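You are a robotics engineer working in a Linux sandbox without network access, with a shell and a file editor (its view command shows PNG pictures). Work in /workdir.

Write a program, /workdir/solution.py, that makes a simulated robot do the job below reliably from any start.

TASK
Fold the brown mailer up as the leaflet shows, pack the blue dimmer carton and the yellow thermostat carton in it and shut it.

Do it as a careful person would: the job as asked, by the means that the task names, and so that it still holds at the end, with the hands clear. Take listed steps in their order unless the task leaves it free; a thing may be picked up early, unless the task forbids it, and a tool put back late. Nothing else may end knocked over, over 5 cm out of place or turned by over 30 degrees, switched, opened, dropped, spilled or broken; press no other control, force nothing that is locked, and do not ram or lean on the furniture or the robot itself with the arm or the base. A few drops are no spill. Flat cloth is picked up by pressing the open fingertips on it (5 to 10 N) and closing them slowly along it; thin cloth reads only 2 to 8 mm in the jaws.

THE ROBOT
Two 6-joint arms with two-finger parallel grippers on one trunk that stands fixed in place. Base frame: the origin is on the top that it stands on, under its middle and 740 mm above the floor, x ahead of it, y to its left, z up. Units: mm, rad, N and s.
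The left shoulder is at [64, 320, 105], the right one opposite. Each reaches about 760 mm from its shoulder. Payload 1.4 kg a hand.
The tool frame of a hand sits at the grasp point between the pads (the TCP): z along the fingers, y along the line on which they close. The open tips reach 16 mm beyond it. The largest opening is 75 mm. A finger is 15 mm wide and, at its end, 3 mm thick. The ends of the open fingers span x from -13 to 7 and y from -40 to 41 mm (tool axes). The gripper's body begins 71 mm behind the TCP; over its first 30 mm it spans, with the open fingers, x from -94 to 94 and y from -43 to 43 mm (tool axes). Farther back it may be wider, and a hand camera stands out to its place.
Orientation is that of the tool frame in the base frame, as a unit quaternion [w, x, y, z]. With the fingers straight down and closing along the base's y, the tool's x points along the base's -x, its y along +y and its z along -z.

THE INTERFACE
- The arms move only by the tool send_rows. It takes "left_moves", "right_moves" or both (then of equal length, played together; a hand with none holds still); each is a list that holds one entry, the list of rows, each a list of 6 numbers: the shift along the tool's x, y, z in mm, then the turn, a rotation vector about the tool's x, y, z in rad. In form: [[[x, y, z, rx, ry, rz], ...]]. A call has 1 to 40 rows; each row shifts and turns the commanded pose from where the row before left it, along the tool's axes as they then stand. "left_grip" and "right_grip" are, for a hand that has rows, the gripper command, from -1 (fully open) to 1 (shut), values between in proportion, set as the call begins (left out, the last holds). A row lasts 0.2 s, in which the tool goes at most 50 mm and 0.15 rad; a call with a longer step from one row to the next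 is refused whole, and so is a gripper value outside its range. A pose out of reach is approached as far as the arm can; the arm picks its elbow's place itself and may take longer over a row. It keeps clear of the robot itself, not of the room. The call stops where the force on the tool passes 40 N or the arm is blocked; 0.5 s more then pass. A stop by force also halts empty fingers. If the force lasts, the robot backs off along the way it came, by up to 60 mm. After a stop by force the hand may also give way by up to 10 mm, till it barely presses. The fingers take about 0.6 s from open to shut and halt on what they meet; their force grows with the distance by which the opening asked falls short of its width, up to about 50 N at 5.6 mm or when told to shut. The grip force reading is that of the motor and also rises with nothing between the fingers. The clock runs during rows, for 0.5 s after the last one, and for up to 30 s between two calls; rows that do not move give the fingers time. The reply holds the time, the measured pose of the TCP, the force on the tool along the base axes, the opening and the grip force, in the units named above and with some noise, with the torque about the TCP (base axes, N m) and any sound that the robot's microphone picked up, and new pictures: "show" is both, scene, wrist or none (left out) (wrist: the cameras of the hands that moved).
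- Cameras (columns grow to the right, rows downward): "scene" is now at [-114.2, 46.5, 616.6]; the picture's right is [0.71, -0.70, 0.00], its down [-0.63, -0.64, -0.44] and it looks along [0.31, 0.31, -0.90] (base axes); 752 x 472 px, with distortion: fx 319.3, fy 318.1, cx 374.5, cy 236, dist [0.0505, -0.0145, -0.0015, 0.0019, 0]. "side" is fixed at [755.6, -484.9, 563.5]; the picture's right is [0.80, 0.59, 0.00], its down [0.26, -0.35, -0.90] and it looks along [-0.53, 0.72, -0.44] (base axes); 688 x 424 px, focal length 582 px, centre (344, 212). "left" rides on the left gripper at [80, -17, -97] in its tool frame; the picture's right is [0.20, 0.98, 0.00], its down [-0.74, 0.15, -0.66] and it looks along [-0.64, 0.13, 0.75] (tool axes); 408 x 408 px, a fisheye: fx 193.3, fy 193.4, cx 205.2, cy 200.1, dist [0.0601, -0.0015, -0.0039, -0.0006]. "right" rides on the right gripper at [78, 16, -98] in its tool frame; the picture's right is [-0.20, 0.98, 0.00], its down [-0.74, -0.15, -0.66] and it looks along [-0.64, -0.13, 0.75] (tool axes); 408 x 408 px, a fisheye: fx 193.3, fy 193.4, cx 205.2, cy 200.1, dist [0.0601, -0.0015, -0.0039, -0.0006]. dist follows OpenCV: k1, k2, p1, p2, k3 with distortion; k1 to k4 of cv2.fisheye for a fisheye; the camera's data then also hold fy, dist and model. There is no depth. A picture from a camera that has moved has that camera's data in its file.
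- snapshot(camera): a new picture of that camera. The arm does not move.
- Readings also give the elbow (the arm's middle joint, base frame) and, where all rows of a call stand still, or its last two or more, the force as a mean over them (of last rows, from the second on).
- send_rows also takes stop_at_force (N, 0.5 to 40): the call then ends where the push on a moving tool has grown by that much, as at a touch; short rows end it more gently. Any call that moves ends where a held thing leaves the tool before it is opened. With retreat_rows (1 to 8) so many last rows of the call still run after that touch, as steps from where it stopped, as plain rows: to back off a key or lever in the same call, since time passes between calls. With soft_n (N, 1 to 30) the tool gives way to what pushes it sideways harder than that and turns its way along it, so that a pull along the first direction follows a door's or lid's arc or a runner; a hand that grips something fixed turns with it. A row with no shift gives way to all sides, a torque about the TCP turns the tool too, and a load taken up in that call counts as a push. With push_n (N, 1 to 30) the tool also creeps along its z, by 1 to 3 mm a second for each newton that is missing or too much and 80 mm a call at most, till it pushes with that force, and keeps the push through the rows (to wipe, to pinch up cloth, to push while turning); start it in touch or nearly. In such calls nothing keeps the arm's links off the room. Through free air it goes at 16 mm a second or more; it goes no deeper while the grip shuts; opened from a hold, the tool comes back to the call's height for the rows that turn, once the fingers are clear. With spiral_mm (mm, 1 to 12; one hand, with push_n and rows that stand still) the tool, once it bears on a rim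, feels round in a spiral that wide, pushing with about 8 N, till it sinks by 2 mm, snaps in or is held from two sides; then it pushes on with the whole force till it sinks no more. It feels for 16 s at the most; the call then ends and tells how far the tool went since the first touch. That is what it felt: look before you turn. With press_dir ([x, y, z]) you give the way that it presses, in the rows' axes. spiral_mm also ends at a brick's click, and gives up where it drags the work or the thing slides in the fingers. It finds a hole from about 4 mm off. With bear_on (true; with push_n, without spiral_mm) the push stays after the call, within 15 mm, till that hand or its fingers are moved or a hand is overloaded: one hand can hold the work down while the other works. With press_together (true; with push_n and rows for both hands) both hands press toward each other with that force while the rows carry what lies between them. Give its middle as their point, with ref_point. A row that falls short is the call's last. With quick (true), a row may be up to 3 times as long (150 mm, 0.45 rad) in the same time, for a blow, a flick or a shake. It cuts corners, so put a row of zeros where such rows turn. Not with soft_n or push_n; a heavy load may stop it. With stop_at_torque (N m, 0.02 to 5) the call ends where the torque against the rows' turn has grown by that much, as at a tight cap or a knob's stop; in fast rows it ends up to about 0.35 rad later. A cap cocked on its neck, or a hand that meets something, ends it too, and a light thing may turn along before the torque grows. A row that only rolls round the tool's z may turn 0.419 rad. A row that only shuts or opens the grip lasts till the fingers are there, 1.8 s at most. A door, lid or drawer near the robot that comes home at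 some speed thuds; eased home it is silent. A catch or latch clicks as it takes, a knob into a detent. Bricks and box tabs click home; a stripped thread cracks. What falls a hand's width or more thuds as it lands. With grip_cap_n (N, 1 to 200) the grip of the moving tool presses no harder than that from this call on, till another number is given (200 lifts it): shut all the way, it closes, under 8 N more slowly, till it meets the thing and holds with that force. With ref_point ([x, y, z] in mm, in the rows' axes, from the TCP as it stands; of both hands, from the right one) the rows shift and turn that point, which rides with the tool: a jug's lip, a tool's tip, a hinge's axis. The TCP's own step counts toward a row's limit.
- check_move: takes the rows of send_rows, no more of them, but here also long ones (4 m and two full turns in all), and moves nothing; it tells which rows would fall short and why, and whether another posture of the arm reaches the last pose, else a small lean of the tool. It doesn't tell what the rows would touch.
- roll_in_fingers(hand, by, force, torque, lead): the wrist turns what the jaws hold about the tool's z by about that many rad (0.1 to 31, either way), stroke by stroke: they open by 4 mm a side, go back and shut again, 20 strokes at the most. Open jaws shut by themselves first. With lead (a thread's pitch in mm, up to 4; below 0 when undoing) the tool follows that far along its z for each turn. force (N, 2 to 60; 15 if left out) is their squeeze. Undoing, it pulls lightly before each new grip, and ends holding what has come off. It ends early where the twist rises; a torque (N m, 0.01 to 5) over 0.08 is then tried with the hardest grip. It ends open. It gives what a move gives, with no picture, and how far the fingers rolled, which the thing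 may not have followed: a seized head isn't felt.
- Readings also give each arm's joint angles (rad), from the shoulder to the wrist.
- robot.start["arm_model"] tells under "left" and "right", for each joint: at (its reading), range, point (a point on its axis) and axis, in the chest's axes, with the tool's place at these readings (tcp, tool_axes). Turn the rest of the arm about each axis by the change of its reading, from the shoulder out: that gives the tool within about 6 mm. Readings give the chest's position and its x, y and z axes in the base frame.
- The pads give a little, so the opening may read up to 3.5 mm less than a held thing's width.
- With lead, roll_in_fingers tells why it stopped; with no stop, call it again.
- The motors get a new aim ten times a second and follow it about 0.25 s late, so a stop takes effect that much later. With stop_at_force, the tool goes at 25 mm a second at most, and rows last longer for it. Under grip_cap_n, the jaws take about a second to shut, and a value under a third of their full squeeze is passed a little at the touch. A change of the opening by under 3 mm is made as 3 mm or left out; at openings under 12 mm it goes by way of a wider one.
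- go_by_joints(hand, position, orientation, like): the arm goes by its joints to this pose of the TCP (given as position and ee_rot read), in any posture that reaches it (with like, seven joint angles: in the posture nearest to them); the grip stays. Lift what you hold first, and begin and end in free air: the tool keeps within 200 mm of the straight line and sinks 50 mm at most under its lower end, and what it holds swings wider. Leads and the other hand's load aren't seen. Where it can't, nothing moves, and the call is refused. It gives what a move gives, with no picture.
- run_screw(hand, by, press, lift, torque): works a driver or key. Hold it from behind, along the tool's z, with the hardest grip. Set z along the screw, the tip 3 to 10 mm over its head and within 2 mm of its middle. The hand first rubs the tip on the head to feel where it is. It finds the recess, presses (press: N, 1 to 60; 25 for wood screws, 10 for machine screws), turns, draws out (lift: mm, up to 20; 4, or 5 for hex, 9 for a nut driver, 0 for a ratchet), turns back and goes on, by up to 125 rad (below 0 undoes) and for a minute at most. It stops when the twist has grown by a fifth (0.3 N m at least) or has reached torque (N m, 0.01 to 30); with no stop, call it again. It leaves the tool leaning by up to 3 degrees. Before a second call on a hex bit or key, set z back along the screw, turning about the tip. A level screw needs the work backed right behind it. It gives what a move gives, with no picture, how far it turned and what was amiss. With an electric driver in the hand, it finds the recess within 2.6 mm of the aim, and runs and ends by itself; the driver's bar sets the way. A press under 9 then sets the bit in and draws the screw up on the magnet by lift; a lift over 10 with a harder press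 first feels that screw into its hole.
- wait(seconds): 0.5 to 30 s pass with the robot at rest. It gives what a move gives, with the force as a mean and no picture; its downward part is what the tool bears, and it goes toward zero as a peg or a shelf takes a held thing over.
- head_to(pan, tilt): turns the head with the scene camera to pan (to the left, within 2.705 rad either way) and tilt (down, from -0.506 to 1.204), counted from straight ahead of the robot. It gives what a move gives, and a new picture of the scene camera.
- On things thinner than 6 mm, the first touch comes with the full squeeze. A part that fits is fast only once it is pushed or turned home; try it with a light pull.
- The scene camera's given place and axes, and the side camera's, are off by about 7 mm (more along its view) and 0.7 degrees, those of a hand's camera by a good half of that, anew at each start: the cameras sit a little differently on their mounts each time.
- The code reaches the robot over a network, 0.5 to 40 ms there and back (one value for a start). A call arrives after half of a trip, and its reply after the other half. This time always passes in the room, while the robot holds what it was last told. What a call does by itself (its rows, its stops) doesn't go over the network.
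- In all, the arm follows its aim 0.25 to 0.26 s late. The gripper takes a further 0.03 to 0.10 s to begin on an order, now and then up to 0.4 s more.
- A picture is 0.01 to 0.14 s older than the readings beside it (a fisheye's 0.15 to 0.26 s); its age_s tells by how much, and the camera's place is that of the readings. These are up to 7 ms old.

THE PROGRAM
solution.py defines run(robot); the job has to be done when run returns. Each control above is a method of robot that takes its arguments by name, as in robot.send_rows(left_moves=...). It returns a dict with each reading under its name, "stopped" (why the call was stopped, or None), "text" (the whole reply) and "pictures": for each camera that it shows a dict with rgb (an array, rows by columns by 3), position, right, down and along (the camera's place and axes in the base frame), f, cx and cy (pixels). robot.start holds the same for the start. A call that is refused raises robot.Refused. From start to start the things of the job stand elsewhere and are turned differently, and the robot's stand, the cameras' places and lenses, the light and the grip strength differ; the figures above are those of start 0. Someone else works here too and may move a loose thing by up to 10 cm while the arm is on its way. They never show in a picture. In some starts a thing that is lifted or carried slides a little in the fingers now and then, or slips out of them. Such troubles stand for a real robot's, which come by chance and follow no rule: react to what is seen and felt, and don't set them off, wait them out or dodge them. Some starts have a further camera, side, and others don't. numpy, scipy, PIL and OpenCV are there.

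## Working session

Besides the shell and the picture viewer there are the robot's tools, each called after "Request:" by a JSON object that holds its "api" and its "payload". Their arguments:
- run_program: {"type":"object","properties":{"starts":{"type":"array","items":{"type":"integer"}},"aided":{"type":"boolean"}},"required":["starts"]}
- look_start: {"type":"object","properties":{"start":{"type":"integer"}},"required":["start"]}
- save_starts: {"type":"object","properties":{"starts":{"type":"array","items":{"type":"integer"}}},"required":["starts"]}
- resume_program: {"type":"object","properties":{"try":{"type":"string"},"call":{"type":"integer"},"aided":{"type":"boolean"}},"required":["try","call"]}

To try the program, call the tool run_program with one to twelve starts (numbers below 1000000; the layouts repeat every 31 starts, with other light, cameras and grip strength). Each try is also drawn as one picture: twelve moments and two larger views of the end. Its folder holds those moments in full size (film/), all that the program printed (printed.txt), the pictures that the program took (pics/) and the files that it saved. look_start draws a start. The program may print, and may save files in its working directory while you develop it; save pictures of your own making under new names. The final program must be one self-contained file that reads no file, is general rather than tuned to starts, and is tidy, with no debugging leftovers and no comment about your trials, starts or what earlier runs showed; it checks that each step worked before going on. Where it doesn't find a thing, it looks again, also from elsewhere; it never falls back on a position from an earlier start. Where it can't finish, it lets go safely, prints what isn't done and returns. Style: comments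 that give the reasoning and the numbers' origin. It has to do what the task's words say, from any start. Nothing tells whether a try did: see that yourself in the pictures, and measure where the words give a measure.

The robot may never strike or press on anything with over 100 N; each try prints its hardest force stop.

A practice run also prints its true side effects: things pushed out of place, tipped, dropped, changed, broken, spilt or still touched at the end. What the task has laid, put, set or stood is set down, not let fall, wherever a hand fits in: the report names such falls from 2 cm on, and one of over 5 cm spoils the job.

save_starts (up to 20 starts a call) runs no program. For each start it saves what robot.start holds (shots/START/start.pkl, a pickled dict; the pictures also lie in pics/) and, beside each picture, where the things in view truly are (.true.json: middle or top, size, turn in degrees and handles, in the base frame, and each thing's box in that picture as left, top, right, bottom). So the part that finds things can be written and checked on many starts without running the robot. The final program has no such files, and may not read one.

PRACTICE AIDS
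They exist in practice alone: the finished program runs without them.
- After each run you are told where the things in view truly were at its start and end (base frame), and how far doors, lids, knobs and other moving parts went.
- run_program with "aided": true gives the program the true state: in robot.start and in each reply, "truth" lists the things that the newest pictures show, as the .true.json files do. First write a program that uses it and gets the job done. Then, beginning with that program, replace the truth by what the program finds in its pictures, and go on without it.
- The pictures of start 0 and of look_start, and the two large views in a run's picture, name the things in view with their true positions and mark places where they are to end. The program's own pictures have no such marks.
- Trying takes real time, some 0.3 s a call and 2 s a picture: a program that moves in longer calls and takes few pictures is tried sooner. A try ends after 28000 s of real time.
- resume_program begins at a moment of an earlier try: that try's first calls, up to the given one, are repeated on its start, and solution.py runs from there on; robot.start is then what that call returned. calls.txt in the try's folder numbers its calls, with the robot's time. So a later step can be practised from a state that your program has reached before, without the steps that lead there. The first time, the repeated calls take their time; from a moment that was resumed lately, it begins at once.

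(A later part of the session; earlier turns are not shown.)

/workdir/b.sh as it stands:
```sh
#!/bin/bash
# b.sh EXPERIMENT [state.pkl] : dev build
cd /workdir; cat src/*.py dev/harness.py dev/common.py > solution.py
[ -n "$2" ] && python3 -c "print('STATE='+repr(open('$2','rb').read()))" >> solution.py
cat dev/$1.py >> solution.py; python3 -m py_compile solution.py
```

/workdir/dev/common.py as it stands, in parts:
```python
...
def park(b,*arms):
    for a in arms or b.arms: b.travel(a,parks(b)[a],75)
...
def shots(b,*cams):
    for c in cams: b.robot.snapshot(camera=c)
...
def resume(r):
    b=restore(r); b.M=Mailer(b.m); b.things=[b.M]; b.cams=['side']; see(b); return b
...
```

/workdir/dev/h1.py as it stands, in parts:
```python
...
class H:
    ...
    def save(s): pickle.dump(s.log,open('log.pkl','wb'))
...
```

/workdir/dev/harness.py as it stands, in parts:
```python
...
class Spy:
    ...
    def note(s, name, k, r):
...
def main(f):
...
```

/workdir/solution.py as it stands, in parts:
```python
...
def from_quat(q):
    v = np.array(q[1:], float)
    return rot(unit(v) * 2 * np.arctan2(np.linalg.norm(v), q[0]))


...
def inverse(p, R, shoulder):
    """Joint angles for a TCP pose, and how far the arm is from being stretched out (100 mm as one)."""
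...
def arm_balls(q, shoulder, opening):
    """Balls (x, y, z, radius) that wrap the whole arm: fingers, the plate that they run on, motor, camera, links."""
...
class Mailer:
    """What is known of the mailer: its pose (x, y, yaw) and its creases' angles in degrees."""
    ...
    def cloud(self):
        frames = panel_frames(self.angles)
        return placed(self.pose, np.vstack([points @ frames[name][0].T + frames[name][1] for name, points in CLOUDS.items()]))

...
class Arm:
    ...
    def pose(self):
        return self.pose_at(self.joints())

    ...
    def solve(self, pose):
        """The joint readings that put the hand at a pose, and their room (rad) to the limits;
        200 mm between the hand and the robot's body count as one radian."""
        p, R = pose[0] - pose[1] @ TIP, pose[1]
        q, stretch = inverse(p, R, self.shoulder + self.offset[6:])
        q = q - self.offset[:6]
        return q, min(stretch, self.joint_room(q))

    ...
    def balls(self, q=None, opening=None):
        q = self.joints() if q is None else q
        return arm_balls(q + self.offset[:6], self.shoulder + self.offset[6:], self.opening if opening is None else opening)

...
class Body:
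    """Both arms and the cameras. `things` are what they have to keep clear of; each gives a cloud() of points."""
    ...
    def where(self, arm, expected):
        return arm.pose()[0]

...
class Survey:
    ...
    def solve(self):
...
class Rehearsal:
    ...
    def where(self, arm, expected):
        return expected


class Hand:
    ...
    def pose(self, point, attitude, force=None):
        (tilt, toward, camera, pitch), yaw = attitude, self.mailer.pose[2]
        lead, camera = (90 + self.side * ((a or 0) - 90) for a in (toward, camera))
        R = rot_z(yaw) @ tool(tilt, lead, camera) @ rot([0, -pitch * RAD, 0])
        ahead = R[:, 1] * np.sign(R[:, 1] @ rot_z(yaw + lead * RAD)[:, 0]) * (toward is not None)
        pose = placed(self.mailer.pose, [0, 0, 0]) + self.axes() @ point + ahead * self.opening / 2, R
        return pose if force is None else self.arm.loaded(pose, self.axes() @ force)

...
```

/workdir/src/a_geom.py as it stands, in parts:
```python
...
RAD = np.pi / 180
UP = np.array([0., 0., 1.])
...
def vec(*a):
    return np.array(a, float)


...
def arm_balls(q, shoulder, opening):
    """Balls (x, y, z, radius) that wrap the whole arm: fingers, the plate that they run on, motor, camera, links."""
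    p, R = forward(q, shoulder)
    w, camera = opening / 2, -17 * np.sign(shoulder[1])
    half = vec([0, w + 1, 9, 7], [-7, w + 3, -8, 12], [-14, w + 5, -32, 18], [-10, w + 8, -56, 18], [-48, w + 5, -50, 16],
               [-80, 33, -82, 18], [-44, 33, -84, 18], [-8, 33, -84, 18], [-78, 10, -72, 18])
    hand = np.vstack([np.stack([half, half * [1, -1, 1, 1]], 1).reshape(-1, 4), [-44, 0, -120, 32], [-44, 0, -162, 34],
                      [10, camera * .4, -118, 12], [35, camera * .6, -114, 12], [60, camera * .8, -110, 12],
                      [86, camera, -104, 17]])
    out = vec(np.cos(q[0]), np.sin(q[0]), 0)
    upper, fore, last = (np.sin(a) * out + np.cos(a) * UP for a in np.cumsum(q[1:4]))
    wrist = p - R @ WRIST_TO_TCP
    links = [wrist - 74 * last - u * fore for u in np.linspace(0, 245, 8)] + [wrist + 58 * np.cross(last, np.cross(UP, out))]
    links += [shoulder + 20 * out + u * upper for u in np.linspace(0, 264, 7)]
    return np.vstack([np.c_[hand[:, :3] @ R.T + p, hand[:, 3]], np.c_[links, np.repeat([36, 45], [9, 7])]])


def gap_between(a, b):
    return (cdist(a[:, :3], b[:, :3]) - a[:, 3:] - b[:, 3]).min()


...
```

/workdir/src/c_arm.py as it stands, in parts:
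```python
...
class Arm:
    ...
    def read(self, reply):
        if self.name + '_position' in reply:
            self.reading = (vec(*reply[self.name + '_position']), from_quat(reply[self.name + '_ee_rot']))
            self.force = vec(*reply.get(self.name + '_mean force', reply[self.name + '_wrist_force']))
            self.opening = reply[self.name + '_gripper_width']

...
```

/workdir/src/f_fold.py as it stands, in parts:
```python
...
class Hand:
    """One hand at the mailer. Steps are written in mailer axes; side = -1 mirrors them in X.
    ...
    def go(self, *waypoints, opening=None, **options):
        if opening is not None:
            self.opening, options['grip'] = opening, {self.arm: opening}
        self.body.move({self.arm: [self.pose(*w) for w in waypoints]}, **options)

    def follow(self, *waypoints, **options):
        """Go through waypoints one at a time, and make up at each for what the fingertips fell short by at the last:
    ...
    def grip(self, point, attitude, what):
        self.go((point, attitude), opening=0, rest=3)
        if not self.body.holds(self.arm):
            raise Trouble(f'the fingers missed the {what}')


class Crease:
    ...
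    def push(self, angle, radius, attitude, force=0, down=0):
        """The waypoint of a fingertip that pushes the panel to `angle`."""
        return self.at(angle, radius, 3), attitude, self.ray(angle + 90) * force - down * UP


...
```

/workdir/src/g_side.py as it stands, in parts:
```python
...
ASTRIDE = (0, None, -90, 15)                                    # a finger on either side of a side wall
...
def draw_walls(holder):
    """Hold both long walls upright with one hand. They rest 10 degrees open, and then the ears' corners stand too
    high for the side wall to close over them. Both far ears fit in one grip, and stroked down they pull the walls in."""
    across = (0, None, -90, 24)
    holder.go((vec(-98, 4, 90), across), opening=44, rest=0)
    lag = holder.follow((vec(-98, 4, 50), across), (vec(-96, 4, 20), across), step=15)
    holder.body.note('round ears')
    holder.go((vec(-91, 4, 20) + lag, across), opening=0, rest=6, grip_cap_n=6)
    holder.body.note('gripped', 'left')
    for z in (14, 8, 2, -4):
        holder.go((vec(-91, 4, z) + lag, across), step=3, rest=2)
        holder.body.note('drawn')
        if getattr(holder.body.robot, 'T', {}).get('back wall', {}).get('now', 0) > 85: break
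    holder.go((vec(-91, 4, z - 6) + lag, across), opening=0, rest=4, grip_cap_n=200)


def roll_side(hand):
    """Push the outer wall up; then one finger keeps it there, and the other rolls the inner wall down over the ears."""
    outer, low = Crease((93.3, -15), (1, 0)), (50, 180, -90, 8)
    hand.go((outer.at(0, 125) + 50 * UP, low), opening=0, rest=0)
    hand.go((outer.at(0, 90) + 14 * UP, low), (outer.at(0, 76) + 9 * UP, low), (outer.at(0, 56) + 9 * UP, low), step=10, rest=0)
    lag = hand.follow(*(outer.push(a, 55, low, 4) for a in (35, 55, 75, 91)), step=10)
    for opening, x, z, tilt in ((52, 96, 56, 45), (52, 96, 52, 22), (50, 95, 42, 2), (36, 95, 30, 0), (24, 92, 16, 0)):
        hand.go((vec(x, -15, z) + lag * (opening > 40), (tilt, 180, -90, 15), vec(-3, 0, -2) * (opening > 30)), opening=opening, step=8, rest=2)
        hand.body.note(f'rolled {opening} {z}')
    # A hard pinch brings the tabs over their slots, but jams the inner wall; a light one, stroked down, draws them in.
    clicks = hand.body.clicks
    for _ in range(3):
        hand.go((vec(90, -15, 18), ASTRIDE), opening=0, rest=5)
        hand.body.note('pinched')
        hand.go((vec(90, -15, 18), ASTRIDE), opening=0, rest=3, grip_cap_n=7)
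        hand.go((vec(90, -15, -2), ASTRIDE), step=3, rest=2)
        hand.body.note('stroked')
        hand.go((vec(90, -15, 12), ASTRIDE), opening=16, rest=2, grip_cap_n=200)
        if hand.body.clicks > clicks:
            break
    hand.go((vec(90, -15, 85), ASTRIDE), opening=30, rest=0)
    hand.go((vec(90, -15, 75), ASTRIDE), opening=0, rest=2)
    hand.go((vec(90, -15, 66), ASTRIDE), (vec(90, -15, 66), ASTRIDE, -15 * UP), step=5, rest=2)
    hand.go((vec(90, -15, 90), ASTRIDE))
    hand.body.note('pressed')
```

```bash
cd /workdir; cat > o.sh <<'E'
#!/bin/bash
cd /workdir; d=$(ls -d runs/* | tail -1); echo "== $d"; cat $d/out.txt
E
python3 - <<'E'
s=open('src/g_side.py').read()
a=s.index("    lag = hand.follow(*(outer.push(a, 55, low, 4)"); b=s.index("    # A hard pinch")
s=s[:a]+'''    hand.go(*(outer.push(a, 55, low, 4) for a in (35, 55, 75)), (vec(113, -15, 72), low), (vec(100, -15, 94), low), step=10)
    hand.body.note('up')
    # The jaws open with the leading finger on the inner wall, which yields; on the outer wall it would stick.
    hand.go((vec(137, -15, 57), (45, 180, -90, 15)), opening=52, step=7, rest=2)
    hand.body.note('open')
    for opening, x, z, tilt in ((52, 96, 54, 42), (52, 96, 52, 22), (50, 95, 42, 2), (36, 95, 30, 0), (24, 96, 16, 0)):
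        hand.go((vec(x, -15, z), (tilt, 180, -90, 15), vec(-3, 0, -2) * (opening > 30)), opening=opening, step=8, rest=2)
        hand.body.note(f'rolled {opening} {z}')
'''+s[b:]
open('src/g_side.py','w').write(s)
E
cat > dev/x8.py <<'E'
def ex(r):
    b=resume(r); L,R=b.arms; b.cams=[]; real=type(r._r).__name__!='Fake'; b.who='l'
    r1=Hand(b,R,b.M,1); hand=Hand(b,L,b.M,-1); hand.opening=45
    roll_side(hand)
    r1.go((vec(90,-15,35),ASTRIDE)); r1.go((vec(90,-15,35),ASTRIDE),opening=30,rest=2); r1.go((vec(90,-15,90),ASTRIDE))
    park(b); b.mark(); shots(b,'side')
run=main(ex)
E
./b.sh x8 runs/057_start8/state360.pkl; N=3 python3 tmp/dry.py 8 298 -7 -91
```

```text
STATE 405
calls 406 t 0.0 cpu 0
```

Request:
{"api": "resume_program", "payload": {"try": "057_start8", "call": 360, "aided": true}}

```text
start 8: the program ran to its end; ended at 513 s after 12 calls; force stops 0; side effects: spares box right side is still touched; spares box right inner is still touched; spares box left side is still touched; spares box left inner is still touched; picture: runs/058_start8/film.png
truly, at the start (base frame, mm): brown mailer middle [219.0, 135.0, 2.0], turned 94.0 degrees; blue dimmer carton middle [252.0, 468.0, 19.0], turned 48.0 degrees; brown mailer inside top [215.0, 135.0, 3.0], turned 94.0 degrees; yellow thermostat carton middle [185.0, 528.0, 17.0], turned 48.0 degrees; order board middle [220.0, 497.0, 4.0], turned 48.0 degrees; brown mailer left inner wall middle [233.0, -59.0, 2.0], turned to 0.0 degrees (shut 90.0, open 0.0); brown mailer left wall top middle [230.0, -25.0, 2.0], turned to 0.0 degrees (shut 90.0, open 0.0); brown mailer left front ear middle [316.0, 25.0, 2.0], turned to -0.0 degrees (shut 90.0, open 0.0); brown mailer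 left outer wall middle [228.0, 10.0, 2.0], turned to -0.0 degrees (shut 90.0, open 0.0); brown mailer right inner wall middle [205.0, 328.0, 2.0], turned to 0.0 degrees (shut 90.0, open 0.0); brown mailer right wall top middle [207.0, 294.0, 2.0], turned to 0.0 degrees (shut 90.0, open 0.0); brown mailer left back ear middle [138.0, 12.0, 2.0], turned to 0.0 degrees (shut 90.0, open 0.0); brown mailer right back ear middle [122.0, 244.0, 2.0], turned to 0.0 degrees (shut 90.0, open 0.0); brown mailer right outer wall middle [210.0, 259.0, 2.0], turned to -0.0 degrees (shut 90.0, open 0.0)
truly, at the end (base frame, mm): brown mailer middle [299.0, -6.0, 2.0], turned -91.0 degrees; blue dimmer carton middle [252.0, 468.0, 19.0], turned 48.0 degrees; brown mailer inside top [303.0, -6.0, 4.0], turned -91.0 degrees; yellow thermostat carton middle [185.0, 528.0, 17.0], turned 48.0 degrees; brown mailer right inner wall middle [296.0, -92.0, 34.0], turned to 88.5 degrees (shut 90.0, open 0.0); brown mailer right outer wall middle [296.0, -99.0, 34.0], turned to 90.4 degrees (shut 90.0, open 0.0); brown mailer left inner wall middle [300.0, 56.0, 54.0], turned to 70.8 degrees (shut 90.0, open 0.0); brown mailer left wall top middle [301.0, 85.0, 67.0], turned to 48.8 degrees (shut 90.0, open 0.0); brown mailer right wall top middle [296.0, -95.0, 65.0], turned to 92.0 degrees (shut 90.0, open 0.0); brown mailer left front ear middle [267.0, 85.0, 33.0], turned to 89.5 degrees (shut 90.0, open 0.0); brown mailer left outer wall middle [301.0, 88.0, 33.0], turned to 89.6 degrees (shut 90.0, open 0.0); brown mailer front wall middle [238.0, -5.0, 33.0], turned to 88.0 degrees (shut 90.0, open 0.0); brown mailer back wall middle [360.0, -7.0, 34.0], turned to 85.4 degrees (shut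 90.0, open 0.0); brown mailer left lid wing middle [372.0, 98.0, 122.0], turned to -1.3 degrees (shut 90.0, open 0.0); brown mailer right lid wing middle [365.0, -112.0, 124.0], turned to 1.9 degrees (shut 90.0, open 0.0); brown mailer lid middle [369.0, -7.0, 122.0], turned to -1.5 degrees (shut 90.0, open 0.0)
truly, parts that move: brown mailer left inner wall turns from 90 (shut) to 0 (open) degrees: 0 at the start, 0 to 70.8 on the way, 70.8 at the end; brown mailer left wall top turns from 90 (shut) to 0 (open) degrees: 0 at the start, 0 to 48.8 on the way, 48.8 at the end; brown mailer left front ear turns from 90 (shut) to 0 (open) degrees: -0 at the start, -0 to 94.8 on the way, 89.5 at the end; brown mailer left outer wall turns from 90 (shut) to 0 (open) degrees: -0 at the start, -0.1 to 90.4 on the way, 89.6 at the end; brown mailer right inner wall turns from 90 (shut) to 0 (open) degrees: 0 at the start, 0 to 94.2 on the way, 88.5 at the end; brown mailer right wall top turns from 90 (shut) to 0 (open) degrees: 0 at the start, 0 to 94.1 on the way, 92 at the end; brown mailer left back ear turns from 90 (shut) to 0 (open) degrees: 0 at the start, 0 to 94.3 on the way, 89.5 at the end; brown mailer right back ear turns from 90 (shut) to 0 (open) degrees: 0 at the start, 0 to 0 on the way, 0 at the end
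```

```bash
cd /workdir; ./o.sh | sed 's/ r[bf]e=[0-9]*//g; s/ r[io]w=[0-9]*//g; s/ rwt=[0-9]*//' | cut -c1-200
```

```text
== runs/058_start8
365 up: l [-103.4  -17.6   90.4] e[-3.4 -2.6 -3.6] F[-2.7 -0.1 -2. ] w0 | M[298.0, -7.0] -91.0 t0 bw=85 fw=88 lbe=87 lfe=88 liw=30 low=73 lwt=18 rlw=2
367 open: l [-117.1  -15.5   80.3] e[ 1.5 -0.5  4.9] F[-0.7  2.9  1.9] w52 | M[298.0, -7.0] -91.0 t0 bw=85 fw=88 lbe=85 lfe=86 liw=46 low=61 lwt=26 rlw=2
369 rolled 52 54: l [-78.  -18.2  71.8] e[-5.2  1.1  1.9] F[-4.5 -2.7  0.2] w52 | M[298.0, -7.0] -91.0 t0 bw=85 fw=88 lbe=90 lfe=90 liw=42 low=90 lwt=24 rlw=2
371 rolled 52 52: l [-72.2 -17.8  63.9] e[-9.9 -1.3  1.3] F[-5.1 -1.7  1.6] w52 | M[298.0, -7.0] -91.0 t0 bw=85 fw=88 lbe=90 lfe=90 liw=56 low=90 lwt=34 rlw=2
  !! call 372 : stopped in row 5 (right hand): the arm was blocked (forearm on the other arm); the commanded pose is now the measured one
EXC send:574 < move:539 < go:799 < roll_side:1060 < ex:1213 Trouble('stopped in row 5 (right hand): the arm was blocked (forearm on the other arm); the commanded pose is now the measured one')
calls 372 t 513.0 cpu 0
```

```bash
cd /workdir; cat > tmp/gap.py <<'E'
import sys,pickle; sys.path.insert(0,'/workdir'); import os; os.chdir('/workdir/tmp')
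from solution import *
def gaps(run,lo,hi):
    L=pickle.load(open(f'../runs/{run}/log.pkl','rb'))
    for e in L:
        if e['name']=='send_rows' and lo<=e['n']<=hi:
            B=[]
            for n,s in(('left',-1),('right',1)):
                r=e['reply']; sh=vec(60,-300*s,105); q=inverse(vec(*r[n+'_position']),from_quat(r[n+'_ee_rot']),sh)[0]; o=e['cmd'][n][1]
                B.append(arm_balls(q+o[:6],sh+o[6:],r[n+'_gripper_width']))
            D=cdist(B[0][:,:3],B[1][:,:3])-B[0][:,3:]-B[1][:,3]; i,j=np.unravel_index(D.argmin(),D.shape)
            print(run,e['n'],round(D.min()),i,j,B[0][i],B[1][j])
gaps('058_start8',368,372); gaps('053_start8',267,282)
E
python3 tmp/gap.py
```

```text
058_start8 368 91 1 14 [278.9  55.8  95.2   7. ] [264.7 -56.  124.1  18. ]
058_start8 370 75 11 32 [334.1  77.7 182.9  18. ] [320.3 -45.  221.6  36. ]
058_start8 372 17 32 32 [318.6  39.6 249.9  36. ] [321.  -45.5 225.1  36. ]
053_start8 267 123 15 0 [267.3  60.5 102.4  18. ] [287.1 -84.7  83.2   7. ]
053_start8 270 92 15 2 [268.4  64.1 101.2  18. ] [288.6 -56.   98.5  12. ]
053_start8 273 38 32 32 [305.1  59.5 209.9  36. ] [323.7 -42.2 246.7  36. ]
053_start8 276 30 32 32 [304.7  59.3 209.9  36. ] [323.  -37.4 237.6  36. ]
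053_start8 279 38 32 32 [304.8  59.2 209.8  36. ] [322.9 -46.1 234.5  36. ]
053_start8 282 44 32 32 [304.9  59.1 209.8  36. ] [325.3 -52.5 235.6  36. ]
```

```bash
cd /workdir; python3 - <<'E'
from PIL import Image
im=Image.open('runs/058_start8/film.png'); print(im.size); im.crop((0,600,640,1000)).resize((1120,700),Image.LANCZOS).save('tmp/s.png')
E
```

```text
(1280, 1000)
```

View /workdir/tmp/s.png

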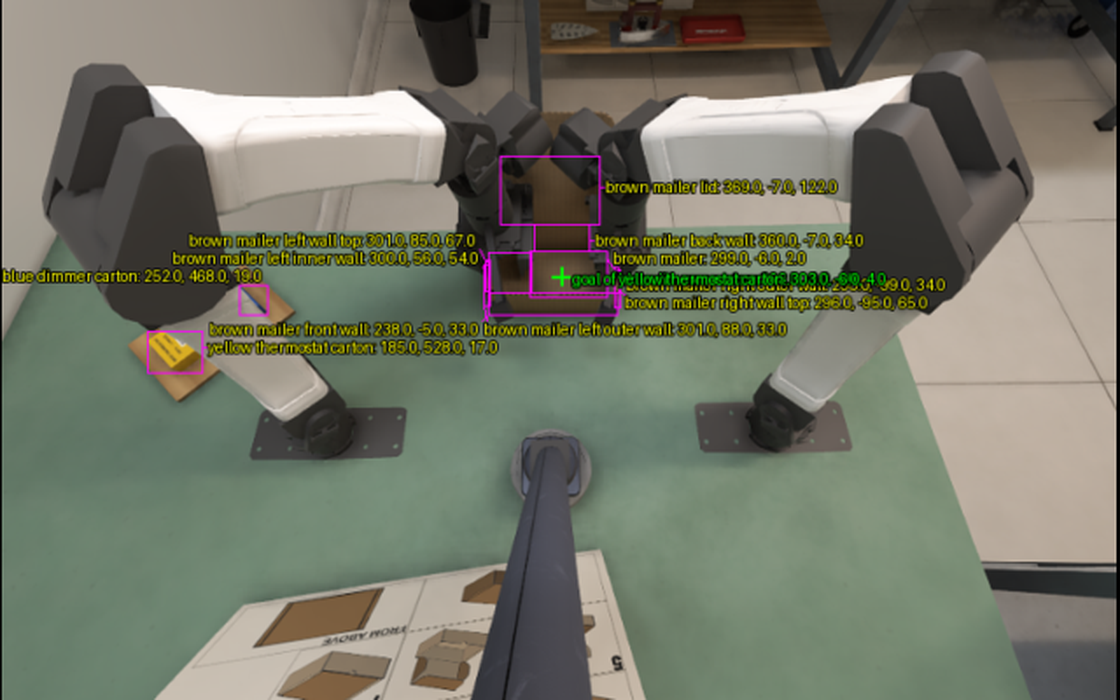

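```bash
cd /workdir; python3 - <<'E'
s=open('src/a_geom.py').read()
s=s.replace("np.repeat([36, 45], [9, 7])","np.repeat([36, 45], [8, 8])")
open('src/a_geom.py','w').write(s)
s=open('src/g_side.py').read()
s=s.replace("(52, 96, 52, 22), (50, 95, 42, 2), (36, 95, 30, 0), (24, 96, 16, 0))","(52, 96, 50, 26), (50, 95, 40, 14), (36, 95, 26, 8), (24, 96, 16, 3))")
open('src/g_side.py','w').write(s)
E
./b.sh x8 runs/057_start8/state360.pkl; cat > tmp/g2.py <<'E'
import sys,pickle; sys.path.insert(0,'/workdir'); import os; os.chdir('/workdir/tmp')
from solution import *
st=pickle.load(open('../shots/8/start.pkl','rb'))
class R_: start=st
b=Body(R_); M=Mailer(vec(295,0,-90*RAD))
for hy,hp in ((-15,15),(4,24),(-15,24),(-15,32),(15,10),(20,5)):
  for wy,wp in ((-15,15),(0,8),(0,15)):
    h=Hand(b,b.right,M,1); q,r0=h.arm.solve(h.pose(vec(90,hy,30),(0,None,-90,hp))); B=h.arm.balls(q,10); out=[]
    for o,x,z,t in ((50,95,40,14),(36,95,26,8),(24,96,16,3),(0,90,18,0),(0,90,85,0)):
        w=Hand(b,b.left,M,-1); w.opening=o; q,r=w.arm.solve(w.pose(vec(x,wy,z),(t,180,-90,wp))); out.append((round(gap_between(B,w.arm.balls(q,o))),round(r,2)))
    print(hy,hp,round(r0,2),round(gap_between(B,np.pad(Mailer(M.pose,dict(back=87)).cloud()[np.where(Mailer(M.pose,dict(back=87)).cloud()[:,2]>70)],((0,0),(0,1))))),'|',wy,wp,out)
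E
python3 tmp/g2.py
```

```text
-15 15 0.69 5 | -15 15 [(43, np.float64(0.7)), (26, np.float64(0.69)), (16, np.float64(0.67)), (11, np.float64(0.68)), (25, np.float64(0.49))]
-15 15 0.69 5 | 0 8 [(50, np.float64(0.74)), (36, np.float64(0.72)), (27, np.float64(0.69)), (23, np.float64(0.65)), (32, np.float64(0.39))]
-15 15 0.69 5 | 0 15 [(45, np.float64(0.74)), (29, np.float64(0.74)), (18, np.float64(0.73)), (14, np.float64(0.74)), (27, np.float64(0.49))]
4 24 0.69 9 | -15 15 [(43, np.float64(0.7)), (27, np.float64(0.69)), (17, np.float64(0.67)), (13, np.float64(0.68)), (24, np.float64(0.49))]
4 24 0.69 9 | 0 8 [(54, np.float64(0.74)), (41, np.float64(0.72)), (32, np.float64(0.69)), (29, np.float64(0.65)), (36, np.float64(0.39))]
4 24 0.69 9 | 0 15 [(47, np.float64(0.74)), (31, np.float64(0.74)), (21, np.float64(0.73)), (17, np.float64(0.74)), (28, np.float64(0.49))]
-15 24 0.61 28 | -15 15 [(45, np.float64(0.7)), (29, np.float64(0.69)), (19, np.float64(0.67)), (15, np.float64(0.68)), (27, np.float64(0.49))]
-15 24 0.61 28 | 0 8 [(62, np.float64(0.74)), (49, np.float64(0.72)), (41, np.float64(0.69)), (38, np.float64(0.65)), (45, np.float64(0.39))]
-15 24 0.61 28 | 0 15 [(51, np.float64(0.74)), (36, np.float64(0.74)), (26, np.float64(0.73)), (22, np.float64(0.74)), (33, np.float64(0.49))]
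-15 32 0.54 44 | -15 15 [(54, np.float64(0.7)), (39, np.float64(0.69)), (30, np.float64(0.67)), (26, np.float64(0.68)), (38, np.float64(0.49))]
-15 32 0.54 44 | 0 8 [(76, np.float64(0.74)), (66, np.float64(0.72)), (58, np.float64(0.69)), (55, np.float64(0.65)), (55, np.float64(0.39))]
-15 32 0.54 44 | 0 15 [(63, np.float64(0.74)), (49, np.float64(0.74)), (40, np.float64(0.73)), (37, np.float64(0.74)), (48, np.float64(0.49))]
15 10 0.63 -39 | -15 15 [(56, np.float64(0.7)), (40, np.float64(0.69)), (30, np.float64(0.67)), (26, np.float64(0.68)), (40, np.float64(0.49))]
15 10 0.63 -39 | 0 8 [(48, np.float64(0.74)), (33, np.float64(0.72)), (23, np.float64(0.69)), (19, np.float64(0.65)), (30, np.float64(0.39))]
15 10 0.63 -39 | 0 15 [(52, np.float64(0.74)), (36, np.float64(0.74)), (26, np.float64(0.73)), (21, np.float64(0.74)), (36, np.float64(0.49))]
20 5 0.54 -21 | -15 15 [(67, np.float64(0.7)), (52, np.float64(0.69)), (42, np.float64(0.67)), (39, np.float64(0.68)), (54, np.float64(0.49))]
20 5 0.54 -21 | 0 8 [(54, np.float64(0.74)), (38, np.float64(0.72)), (28, np.float64(0.69)), (24, np.float64(0.65)), (37, np.float64(0.39))]
20 5 0.54 -21 | 0 15 [(62, np.float64(0.74)), (46, np.float64(0.74)), (35, np.float64(0.73)), (31, np.float64(0.74)), (47, np.float64(0.49))]
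```

```bash
cd /workdir; sed -i 's/across = (0, None, -90, 24)/across = (0, None, -90, 27)/' src/g_side.py; cat > dev/x8.py <<'E'
def ex(r):
    b=resume(r); L,R=b.arms; b.cams=[]; real=type(r._r).__name__!='Fake'; b.who='l'
    r1=Hand(b,R,b.M,1); hand=Hand(b,L,b.M,-1); hand.opening=45
    hold=(0,None,-90,32)
    r1.go((vec(90,-15,35),ASTRIDE),opening=30,rest=2); r1.go((vec(90,-12,35),hold)); r1.grip(vec(90,-12,35),hold,'wall'); r1.go((vec(90,-12,35),hold,-10*UP))
    roll_side(hand)
    r1.go((vec(90,-12,35),hold)); r1.go((vec(90,-12,35),hold),opening=30,rest=2); r1.go((vec(90,-15,90),hold))
    park(b); b.mark(); shots(b,'side')
run=main(ex)
E
./b.sh x8 runs/057_start8/state360.pkl; N=3 python3 tmp/dry.py 8 298 -7 -91
```

```text
STATE 409
calls 410 t 0.0 cpu 0
```

Request:
{"api": "resume_program", "payload": {"try": "057_start8", "call": 360, "aided": true}}

```text
start 8: the program ran to its end; ended at 560 s after 51 calls; force stops 0; side effects: none; picture: runs/059_start8/film.png
truly, at the start (base frame, mm): brown mailer middle [219.0, 135.0, 2.0], turned 94.0 degrees; blue dimmer carton middle [252.0, 468.0, 19.0], turned 48.0 degrees; brown mailer inside top [215.0, 135.0, 3.0], turned 94.0 degrees; yellow thermostat carton middle [185.0, 528.0, 17.0], turned 48.0 degrees; order board middle [220.0, 497.0, 4.0], turned 48.0 degrees; brown mailer left inner wall middle [233.0, -59.0, 2.0], turned to 0.0 degrees (shut 90.0, open 0.0); brown mailer left wall top middle [230.0, -25.0, 2.0], turned to 0.0 degrees (shut 90.0, open 0.0); brown mailer left front ear middle [316.0, 25.0, 2.0], turned to -0.0 degrees (shut 90.0, open 0.0); brown mailer left outer wall middle [228.0, 10.0, 2.0], turned to -0.0 degrees (shut 90.0, open 0.0);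 brown mailer right inner wall middle [205.0, 328.0, 2.0], turned to 0.0 degrees (shut 90.0, open 0.0); brown mailer right wall top middle [207.0, 294.0, 2.0], turned to 0.0 degrees (shut 90.0, open 0.0); brown mailer left back ear middle [138.0, 12.0, 2.0], turned to 0.0 degrees (shut 90.0, open 0.0); brown mailer right back ear middle [122.0, 244.0, 2.0], turned to 0.0 degrees (shut 90.0, open 0.0); brown mailer right outer wall middle [210.0, 259.0, 2.0], turned to -0.0 degrees (shut 90.0, open 0.0)
truly, at the end (base frame, mm): brown mailer middle [297.0, -7.0, 2.0], turned -91.0 degrees; blue dimmer carton middle [252.0, 468.0, 19.0], turned 48.0 degrees; brown mailer inside top [301.0, -7.0, 3.0], turned -91.0 degrees; yellow thermostat carton middle [185.0, 528.0, 17.0], turned 48.0 degrees; order board middle [220.0, 497.0, 4.0], turned 48.0 degrees; brown mailer left wall top middle [299.0, 130.0, 51.0], turned to 33.7 degrees (shut 90.0, open 0.0); brown mailer left inner wall middle [298.0, 103.0, 69.0], turned to 70.7 degrees (shut 90.0, open 0.0); brown mailer right lid wing middle [360.0, -113.0, 123.0], turned to 1.9 degrees (shut 90.0, open 0.0); brown mailer right wall top middle [296.0, -97.0, 64.0], turned to 91.1 degrees (shut 90.0, open 0.0); brown mailer left outer wall middle [299.0, 108.0, 25.0], turned to 47.3 degrees (shut 90.0, open 0.0); brown mailer right front ear middle [262.0, -97.0, 32.0], turned to 89.5 degrees (shut 90.0, open 0.0); brown mailer right outer wall middle [296.0, -101.0, 33.0], turned to 89.5 degrees (shut 90.0, open 0.0); brown mailer right inner wall middle [296.0, -93.0, 33.0], turned to 88.3 degrees (shut 90.0, open 0.0); brown mailer left front ear middle [264.0, 86.0, 32.0], turned to 84.9 degrees (shut 90.0, open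 0.0); brown mailer right back ear middle [330.0, -98.0, 33.0], turned to 89.5 degrees (shut 90.0, open 0.0); brown mailer left lid wing middle [365.0, 97.0, 122.0], turned to -1.3 degrees (shut 90.0, open 0.0)
truly, parts that move: brown mailer left inner wall turns from 90 (shut) to 0 (open) degrees: 0 at the start, 0 to 122.8 on the way, 70.7 at the end; brown mailer left wall top turns from 90 (shut) to 0 (open) degrees: 0 at the start, 0 to 60.5 on the way, 33.7 at the end; brown mailer left front ear turns from 90 (shut) to 0 (open) degrees: -0 at the start, -0 to 90 on the way, 84.9 at the end; brown mailer left outer wall turns from 90 (shut) to 0 (open) degrees: -0 at the start, -0 to 90.5 on the way, 47.3 at the end; brown mailer right inner wall turns from 90 (shut) to 0 (open) degrees: 0 at the start, 0 to 88.7 on the way, 88.3 at the end; brown mailer right wall top turns from 90 (shut) to 0 (open) degrees: 0 at the start, 0 to 92.8 on the way, 91.1 at the end; brown mailer left back ear turns from 90 (shut) to 0 (open) degrees: 0 at the start, 0 to 90 on the way, 84 at the end; brown mailer right back ear turns from 90 (shut) to 0 (open) degrees: 0 at the start, 0 to 90 on the way, 89.5 at the end
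```

```bash
cd /workdir; ./o.sh | sed 's/ r[bf]e=[0-9]*//g; s/ r[io]w=[0-9]*//g; s/ rwt=[0-9]*//' | cut -c1-200
```

```text
== runs/059_start8
369 up: l [-105.1  -16.8   89.6] e[-4.1 -1.7 -4.4] F[-0.6 -0.7 -0.6] w0 | M[298.0, -8.0] -91.0 t0 fw=88 lbe=87 lfe=88 liw=30 low=73 lwt=18 rlw=2
371 open: l [-118.3  -15.    80.1] e[1.3 0.1 4.7] F[0.  1.4 1.7] w51 | M[298.0, -8.0] -91.0 t0 fw=88 lbe=86 lfe=86 liw=45 low=61 lwt=25
373 rolled 52 54: l [-78.3 -19.7  71.4] e[-4.5 -0.4  1.6] F[-3.6 -3.1  0.4] w52 | M[298.0, -8.0] -91.0 t0 fw=88 lbe=90 lfe=90 liw=42 low=90 lwt=24
375 rolled 52 50: l [-73.7 -19.1  63.6] e[-8.3 -1.9  1.6] F[-5.1 -3.3  0.8] w52 | M[298.0, -8.0] -91.0 t0 fw=88 lbe=90 lfe=90 liw=55 low=90 lwt=34 rlw=2
377 rolled 50 40: l [-71.3 -18.4  50.7] e[-12.   -3.2   3.6] F[-5.5 -2.8  1.6] w52 | M[298.0, -8.0] -91.0 t0 bw=86 fw=88 lbe=90 lfe=90 liw=66 low=90 lwt=44
379 rolled 36 26: l [-77.8 -17.8  32.4] e[-13.2  -3.7   2.9] F[-4.7 -2.5  2.1] w36 | M[298.0, -9.0] -91.0 t0 bw=86 fw=88 lbe=90 lfe=90 liw=100 low=90 lwt=44
381 rolled 24 16: l [-85.7 -16.   21.6] e[ 0.3 -1.   5. ] F[-3.2 -3.7  1.3] w23 | M[298.0, -9.0] -91.0 t0 bw=87 fw=88 lbe=90 lfe=90 liw=120 low=90 lwt=42
383 pinched: l [-92.8 -16.   20.6] e[-0.8 -0.9  2.6] F[-0.8 -1.3  0.5] w8 | M[298.0, -9.0] -91.0 t0 fw=88 lbe=90 lfe=90 liw=123 low=90 lwt=57 rlw=2
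386 stroked: l [-92.4 -15.   13.8] e[-0.4  0.1 15.8] F[-0.1  0.2  9.5] w9 | M[298.0, -9.0] -91.0 t0 fw=88 lbe=90 lfe=90 liw=119 low=90 lwt=60 rlw=2
389 pinched: l [-93.4 -14.6  14.5] e[-2.4 -0.6 -3.5] F[-1.4 -2.  -0.2] w8 | M[297.0, -8.0] -91.0 t0 fw=88 lbe=90 lfe=90 liw=122 low=90 lwt=57 rlw=2
392 stroked: l [-92.8 -14.6  12.7] e[-1.8 -0.6 14.7] F[ 1.8  1.9 10.6] w9 | M[297.0, -8.0] -91.0 t0 fw=88 lbe=90 lfe=90 liw=119 low=90 lwt=60 rlw=2
395 pinched: l [-92.8 -15.5  12.4] e[-1.7 -1.5 -5.6] F[-0.2 -0.7 -0.5] w8 | M[297.0, -8.0] -91.0 t0 fw=88 lbe=90 lfe=90 liw=122 low=90 lwt=57 rlw=2
398 stroked: l [-93.  -15.5  11.1] e[-2.  -1.5 13.1] F[ 2.1  1.3 10.3] w9 | M[297.0, -8.0] -91.0 t0 fw=88 lbe=90 lfe=90 liw=119 low=90 lwt=60 rlw=2
404 pressed: l [-91.  -17.1  88.4] e[-1.  -3.1 -1.6] F[2.6 2.1 0.3] w0 | M[297.0, -7.0] -91.0 t0 fw=88 lbe=84 lfe=85 liw=71 low=47 lwt=34
STATE 410
calls 411 t 559.7 cpu 1
```

```bash
cd /workdir
python3 - <<'E'
s=open('src/g_side.py').read()
a=s.index("    hand.go(*(outer.push(a, 55, low, 4) for a in (35, 55, 75))"); b=s.index("    # A hard pinch")
s=s[:a]+'''    hand.go(*(outer.push(a, 55, low, 4) for a in (35, 55, 72)), (vec(116, -15, 70), low), (vec(106, -15, 84), low), step=10)
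    hand.body.note('up')
    # The jaws open with the leading finger on the inner wall, which yields; on the outer wall it would stick. That finger
    # stays within 20 mm of the wall's top at first: there the first of the two creases bears much the greater moment.
    for opening, x, z, tilt, push, down in ((34, 130, 58, 45, 1, 0), (34, 105, 57, 45, 5, 3), (34, 96, 50, 45, 4, 8), (30, 96, 46, 33, 3, 9),
                                            (30, 96, 42, 22, 3, 8), (48, 95, 38, 14, 3, 2), (36, 95, 26, 8, 3, 2), (24, 96, 16, 3, 0, 0)):
        hand.go((vec(x, -15, z), (tilt, 180, -90, 15), vec(-push, 0, -down)), opening=opening, step=8, rest=2)
        hand.body.note(f'rolled {opening} {z}')
'''+s[b:]
open('src/g_side.py','w').write(s)
E
./b.sh x8 runs/057_start8/state360.pkl; N=3 python3 tmp/dry.py 8 298 -7 -91
```

```text
STATE 413
calls 414 t 0.0 cpu 0
```

Request:
{"api": "resume_program", "payload": {"try": "057_start8", "call": 360, "aided": true}}

```text
start 8: the program ran to its end; ended at 562 s after 55 calls; force stops 0; side effects: none; picture: runs/060_start8/film.png
truly, at the start (base frame, mm): brown mailer middle [219.0, 135.0, 2.0], turned 94.0 degrees; blue dimmer carton middle [252.0, 468.0, 19.0], turned 48.0 degrees; brown mailer inside top [215.0, 135.0, 3.0], turned 94.0 degrees; yellow thermostat carton middle [185.0, 528.0, 17.0], turned 48.0 degrees; order board middle [220.0, 497.0, 4.0], turned 48.0 degrees; brown mailer left inner wall middle [233.0, -59.0, 2.0], turned to 0.0 degrees (shut 90.0, open 0.0); brown mailer left wall top middle [230.0, -25.0, 2.0], turned to 0.0 degrees (shut 90.0, open 0.0); brown mailer left front ear middle [316.0, 25.0, 2.0], turned to -0.0 degrees (shut 90.0, open 0.0); brown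 mailer left outer wall middle [228.0, 10.0, 2.0], turned to -0.0 degrees (shut 90.0, open 0.0); brown mailer right inner wall middle [205.0, 328.0, 2.0], turned to 0.0 degrees (shut 90.0, open 0.0); brown mailer right wall top middle [207.0, 294.0, 2.0], turned to 0.0 degrees (shut 90.0, open 0.0); brown mailer left back ear middle [138.0, 12.0, 2.0], turned to 0.0 degrees (shut 90.0, open 0.0); brown mailer right back ear middle [122.0, 244.0, 2.0], turned to 0.0 degrees (shut 90.0, open 0.0); brown mailer right outer wall middle [210.0, 259.0, 2.0], turned to -0.0 degrees (shut 90.0, open 0.0)
truly, at the end (base frame, mm): brown mailer middle [298.0, -7.0, 2.0], turned -91.0 degrees; blue dimmer carton middle [252.0, 468.0, 19.0], turned 48.0 degrees; brown mailer inside top [302.0, -7.0, 3.0], turned -91.0 degrees; yellow thermostat carton middle [185.0, 528.0, 17.0], turned 48.0 degrees; order board middle [220.0, 497.0, 4.0], turned 48.0 degrees; brown mailer right lid wing middle [357.0, -113.0, 123.0], turned to 1.9 degrees (shut 90.0, open 0.0); brown mailer right wall top middle [296.0, -97.0, 65.0], turned to 90.5 degrees (shut 90.0, open 0.0); brown mailer right front ear middle [263.0, -96.0, 32.0], turned to 89.5 degrees (shut 90.0, open 0.0); brown mailer right outer wall middle [296.0, -100.0, 33.0], turned to 89.6 degrees (shut 90.0, open 0.0); brown mailer right inner wall middle [296.0, -93.0, 33.0], turned to 88.9 degrees (shut 90.0, open 0.0); brown mailer left wall top middle [300.0, 83.0, 65.0], turned to 84.9 degrees (shut 90.0, open 0.0); brown mailer left front ear middle [266.0, 84.0, 32.0], turned to 89.5 degrees (shut 90.0, open 0.0); brown mailer left lid wing middle [363.0, 97.0, 123.0], turned to -1.3 degrees (shut 90.0, open 0.0); brown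 mailer right back ear middle [329.0, -98.0, 32.0], turned to 89.5 degrees (shut 90.0, open 0.0); brown mailer left outer wall middle [300.0, 87.0, 33.0], turned to 89.6 degrees (shut 90.0, open 0.0); brown mailer left inner wall middle [300.0, 79.0, 34.0], turned to 94.5 degrees (shut 90.0, open 0.0)
truly, parts that move: brown mailer left inner wall turns from 90 (shut) to 0 (open) degrees: 0 at the start, 0 to 109.5 on the way, 94.5 at the end; brown mailer left wall top turns from 90 (shut) to 0 (open) degrees: 0 at the start, 0 to 89.6 on the way, 84.9 at the end; brown mailer left front ear turns from 90 (shut) to 0 (open) degrees: -0 at the start, -0 to 90 on the way, 89.5 at the end; brown mailer left outer wall turns from 90 (shut) to 0 (open) degrees: -0 at the start, -0 to 90.4 on the way, 89.6 at the end; brown mailer right inner wall turns from 90 (shut) to 0 (open) degrees: 0 at the start, 0 to 88.9 on the way, 88.9 at the end; brown mailer right wall top turns from 90 (shut) to 0 (open) degrees: 0 at the start, 0 to 92.8 on the way, 90.5 at the end; brown mailer left back ear turns from 90 (shut) to 0 (open) degrees: 0 at the start, 0 to 90 on the way, 89.5 at the end; brown mailer right back ear turns from 90 (shut) to 0 (open) degrees: 0 at the start, 0 to 90 on the way, 89.5 at the end
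```

```bash
cd /workdir; ./o.sh | sed 's/ r[bf]e=[0-9]*//g; s/ r[io]w=[0-9]*//g; s/ rwt=[0-9]*//; s/| M.*lfe=[0-9]*/|/' | cut -c1-200
```

```text
== runs/060_start8
369 up: l [-111.   -17.4   78.6] e[-4.  -2.4 -5.4] F[-1.  -0.4 -1.6] w0 | liw=28 low=74 lwt=16 rlw=2
371 rolled 34 58: l [-116.5  -15.6   75.5] e[0.  0.  3.6] F[-1.3  3.1  1. ] w34 | liw=39 low=69 lwt=23
373 rolled 34 57: l [-89.7 -18.4  73.2] e[-1.8  4.   6. ] F[-1.9 -0.9  1.6] w34 | liw=39 low=87 lwt=23
375 rolled 34 50: l [-86.4 -20.5  58.3] e[ 6.6 11.5 20.4] F[-1.8  0.5  5.9] w34 | liw=58 low=90 lwt=35
377 rolled 30 46: l [-86.9 -20.9  47.4] e[ 9.8 13.7 18.4] F[-2.1 -2.1  3.5] w28 | liw=69 low=90 lwt=64 rlw=2
379 rolled 30 42: l [-84.7 -22.3  39.2] e[4.  7.6 9.3] F[-3.3 -2.6  1.6] w28 | liw=67 low=90 lwt=78 rlw=2
381 rolled 48 38: l [-72.3 -24.6  39.1] e[-12.1  -9.4  -5.9] F[-4.2 -3.  -1.6] w48 | liw=59 low=90 lwt=66
383 rolled 36 26: l [-78.2 -22.8  28.9] e[-13.6  -8.6  -0.6] F[-4.  -2.7  2.1] w34 | liw=67 low=90 lwt=80
385 rolled 24 16: l [-86.2 -20.3  21.3] e[ 0.8 -5.3  4.7] F[-1.  -1.5  1.8] w25 | liw=73 low=89 lwt=90 rlw=2
387 pinched: l [-92.4 -19.5  20.8] e[-0.4 -4.4  2.8] F[-0.9 -1.8  0.7] w8 | liw=110 low=90 lwt=71 rlw=2
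390 stroked: l [-92.3 -17.5  10.2] e[-0.3 -2.5 12.2] F[-0.4 -0.7  7.8] w9 | liw=101 low=90 lwt=80 rlw=2
393 pinched: l [-93.3 -18.9  11.9] e[-2.3 -3.9 -6.1] F[-1.1 -2.  -0.8] w8 | liw=101 low=90 lwt=79 rlw=2
396 stroked: l [-93.1 -19.4   9.4] e[-2.1 -4.4 11.4] F[1.6 1.4 9.1] w9 | liw=101 low=90 lwt=80 rlw=2
399 pinched: l [-92.6 -19.9  11.9] e[-2.6 -4.9 -6.1] F[ 0.1 -0.9 -0.4] w8 | liw=102 low=90 lwt=79 rlw=2
402 stroked: l [-92.3 -20.    9.7] e[-2.3 -5.  11.7] F[1. 0. 9.] w9 | liw=101 low=90 lwt=79 rlw=2
  ~~ call 406 : heard: click, click
408 pressed: l [-90.6 -17.3  89.8] e[-0.6 -2.3 -0.2] F[4.7 3.9 1.8] w0 | liw=94 low=90 lwt=85
STATE 414
calls 415 t 562.2 cpu 1
```

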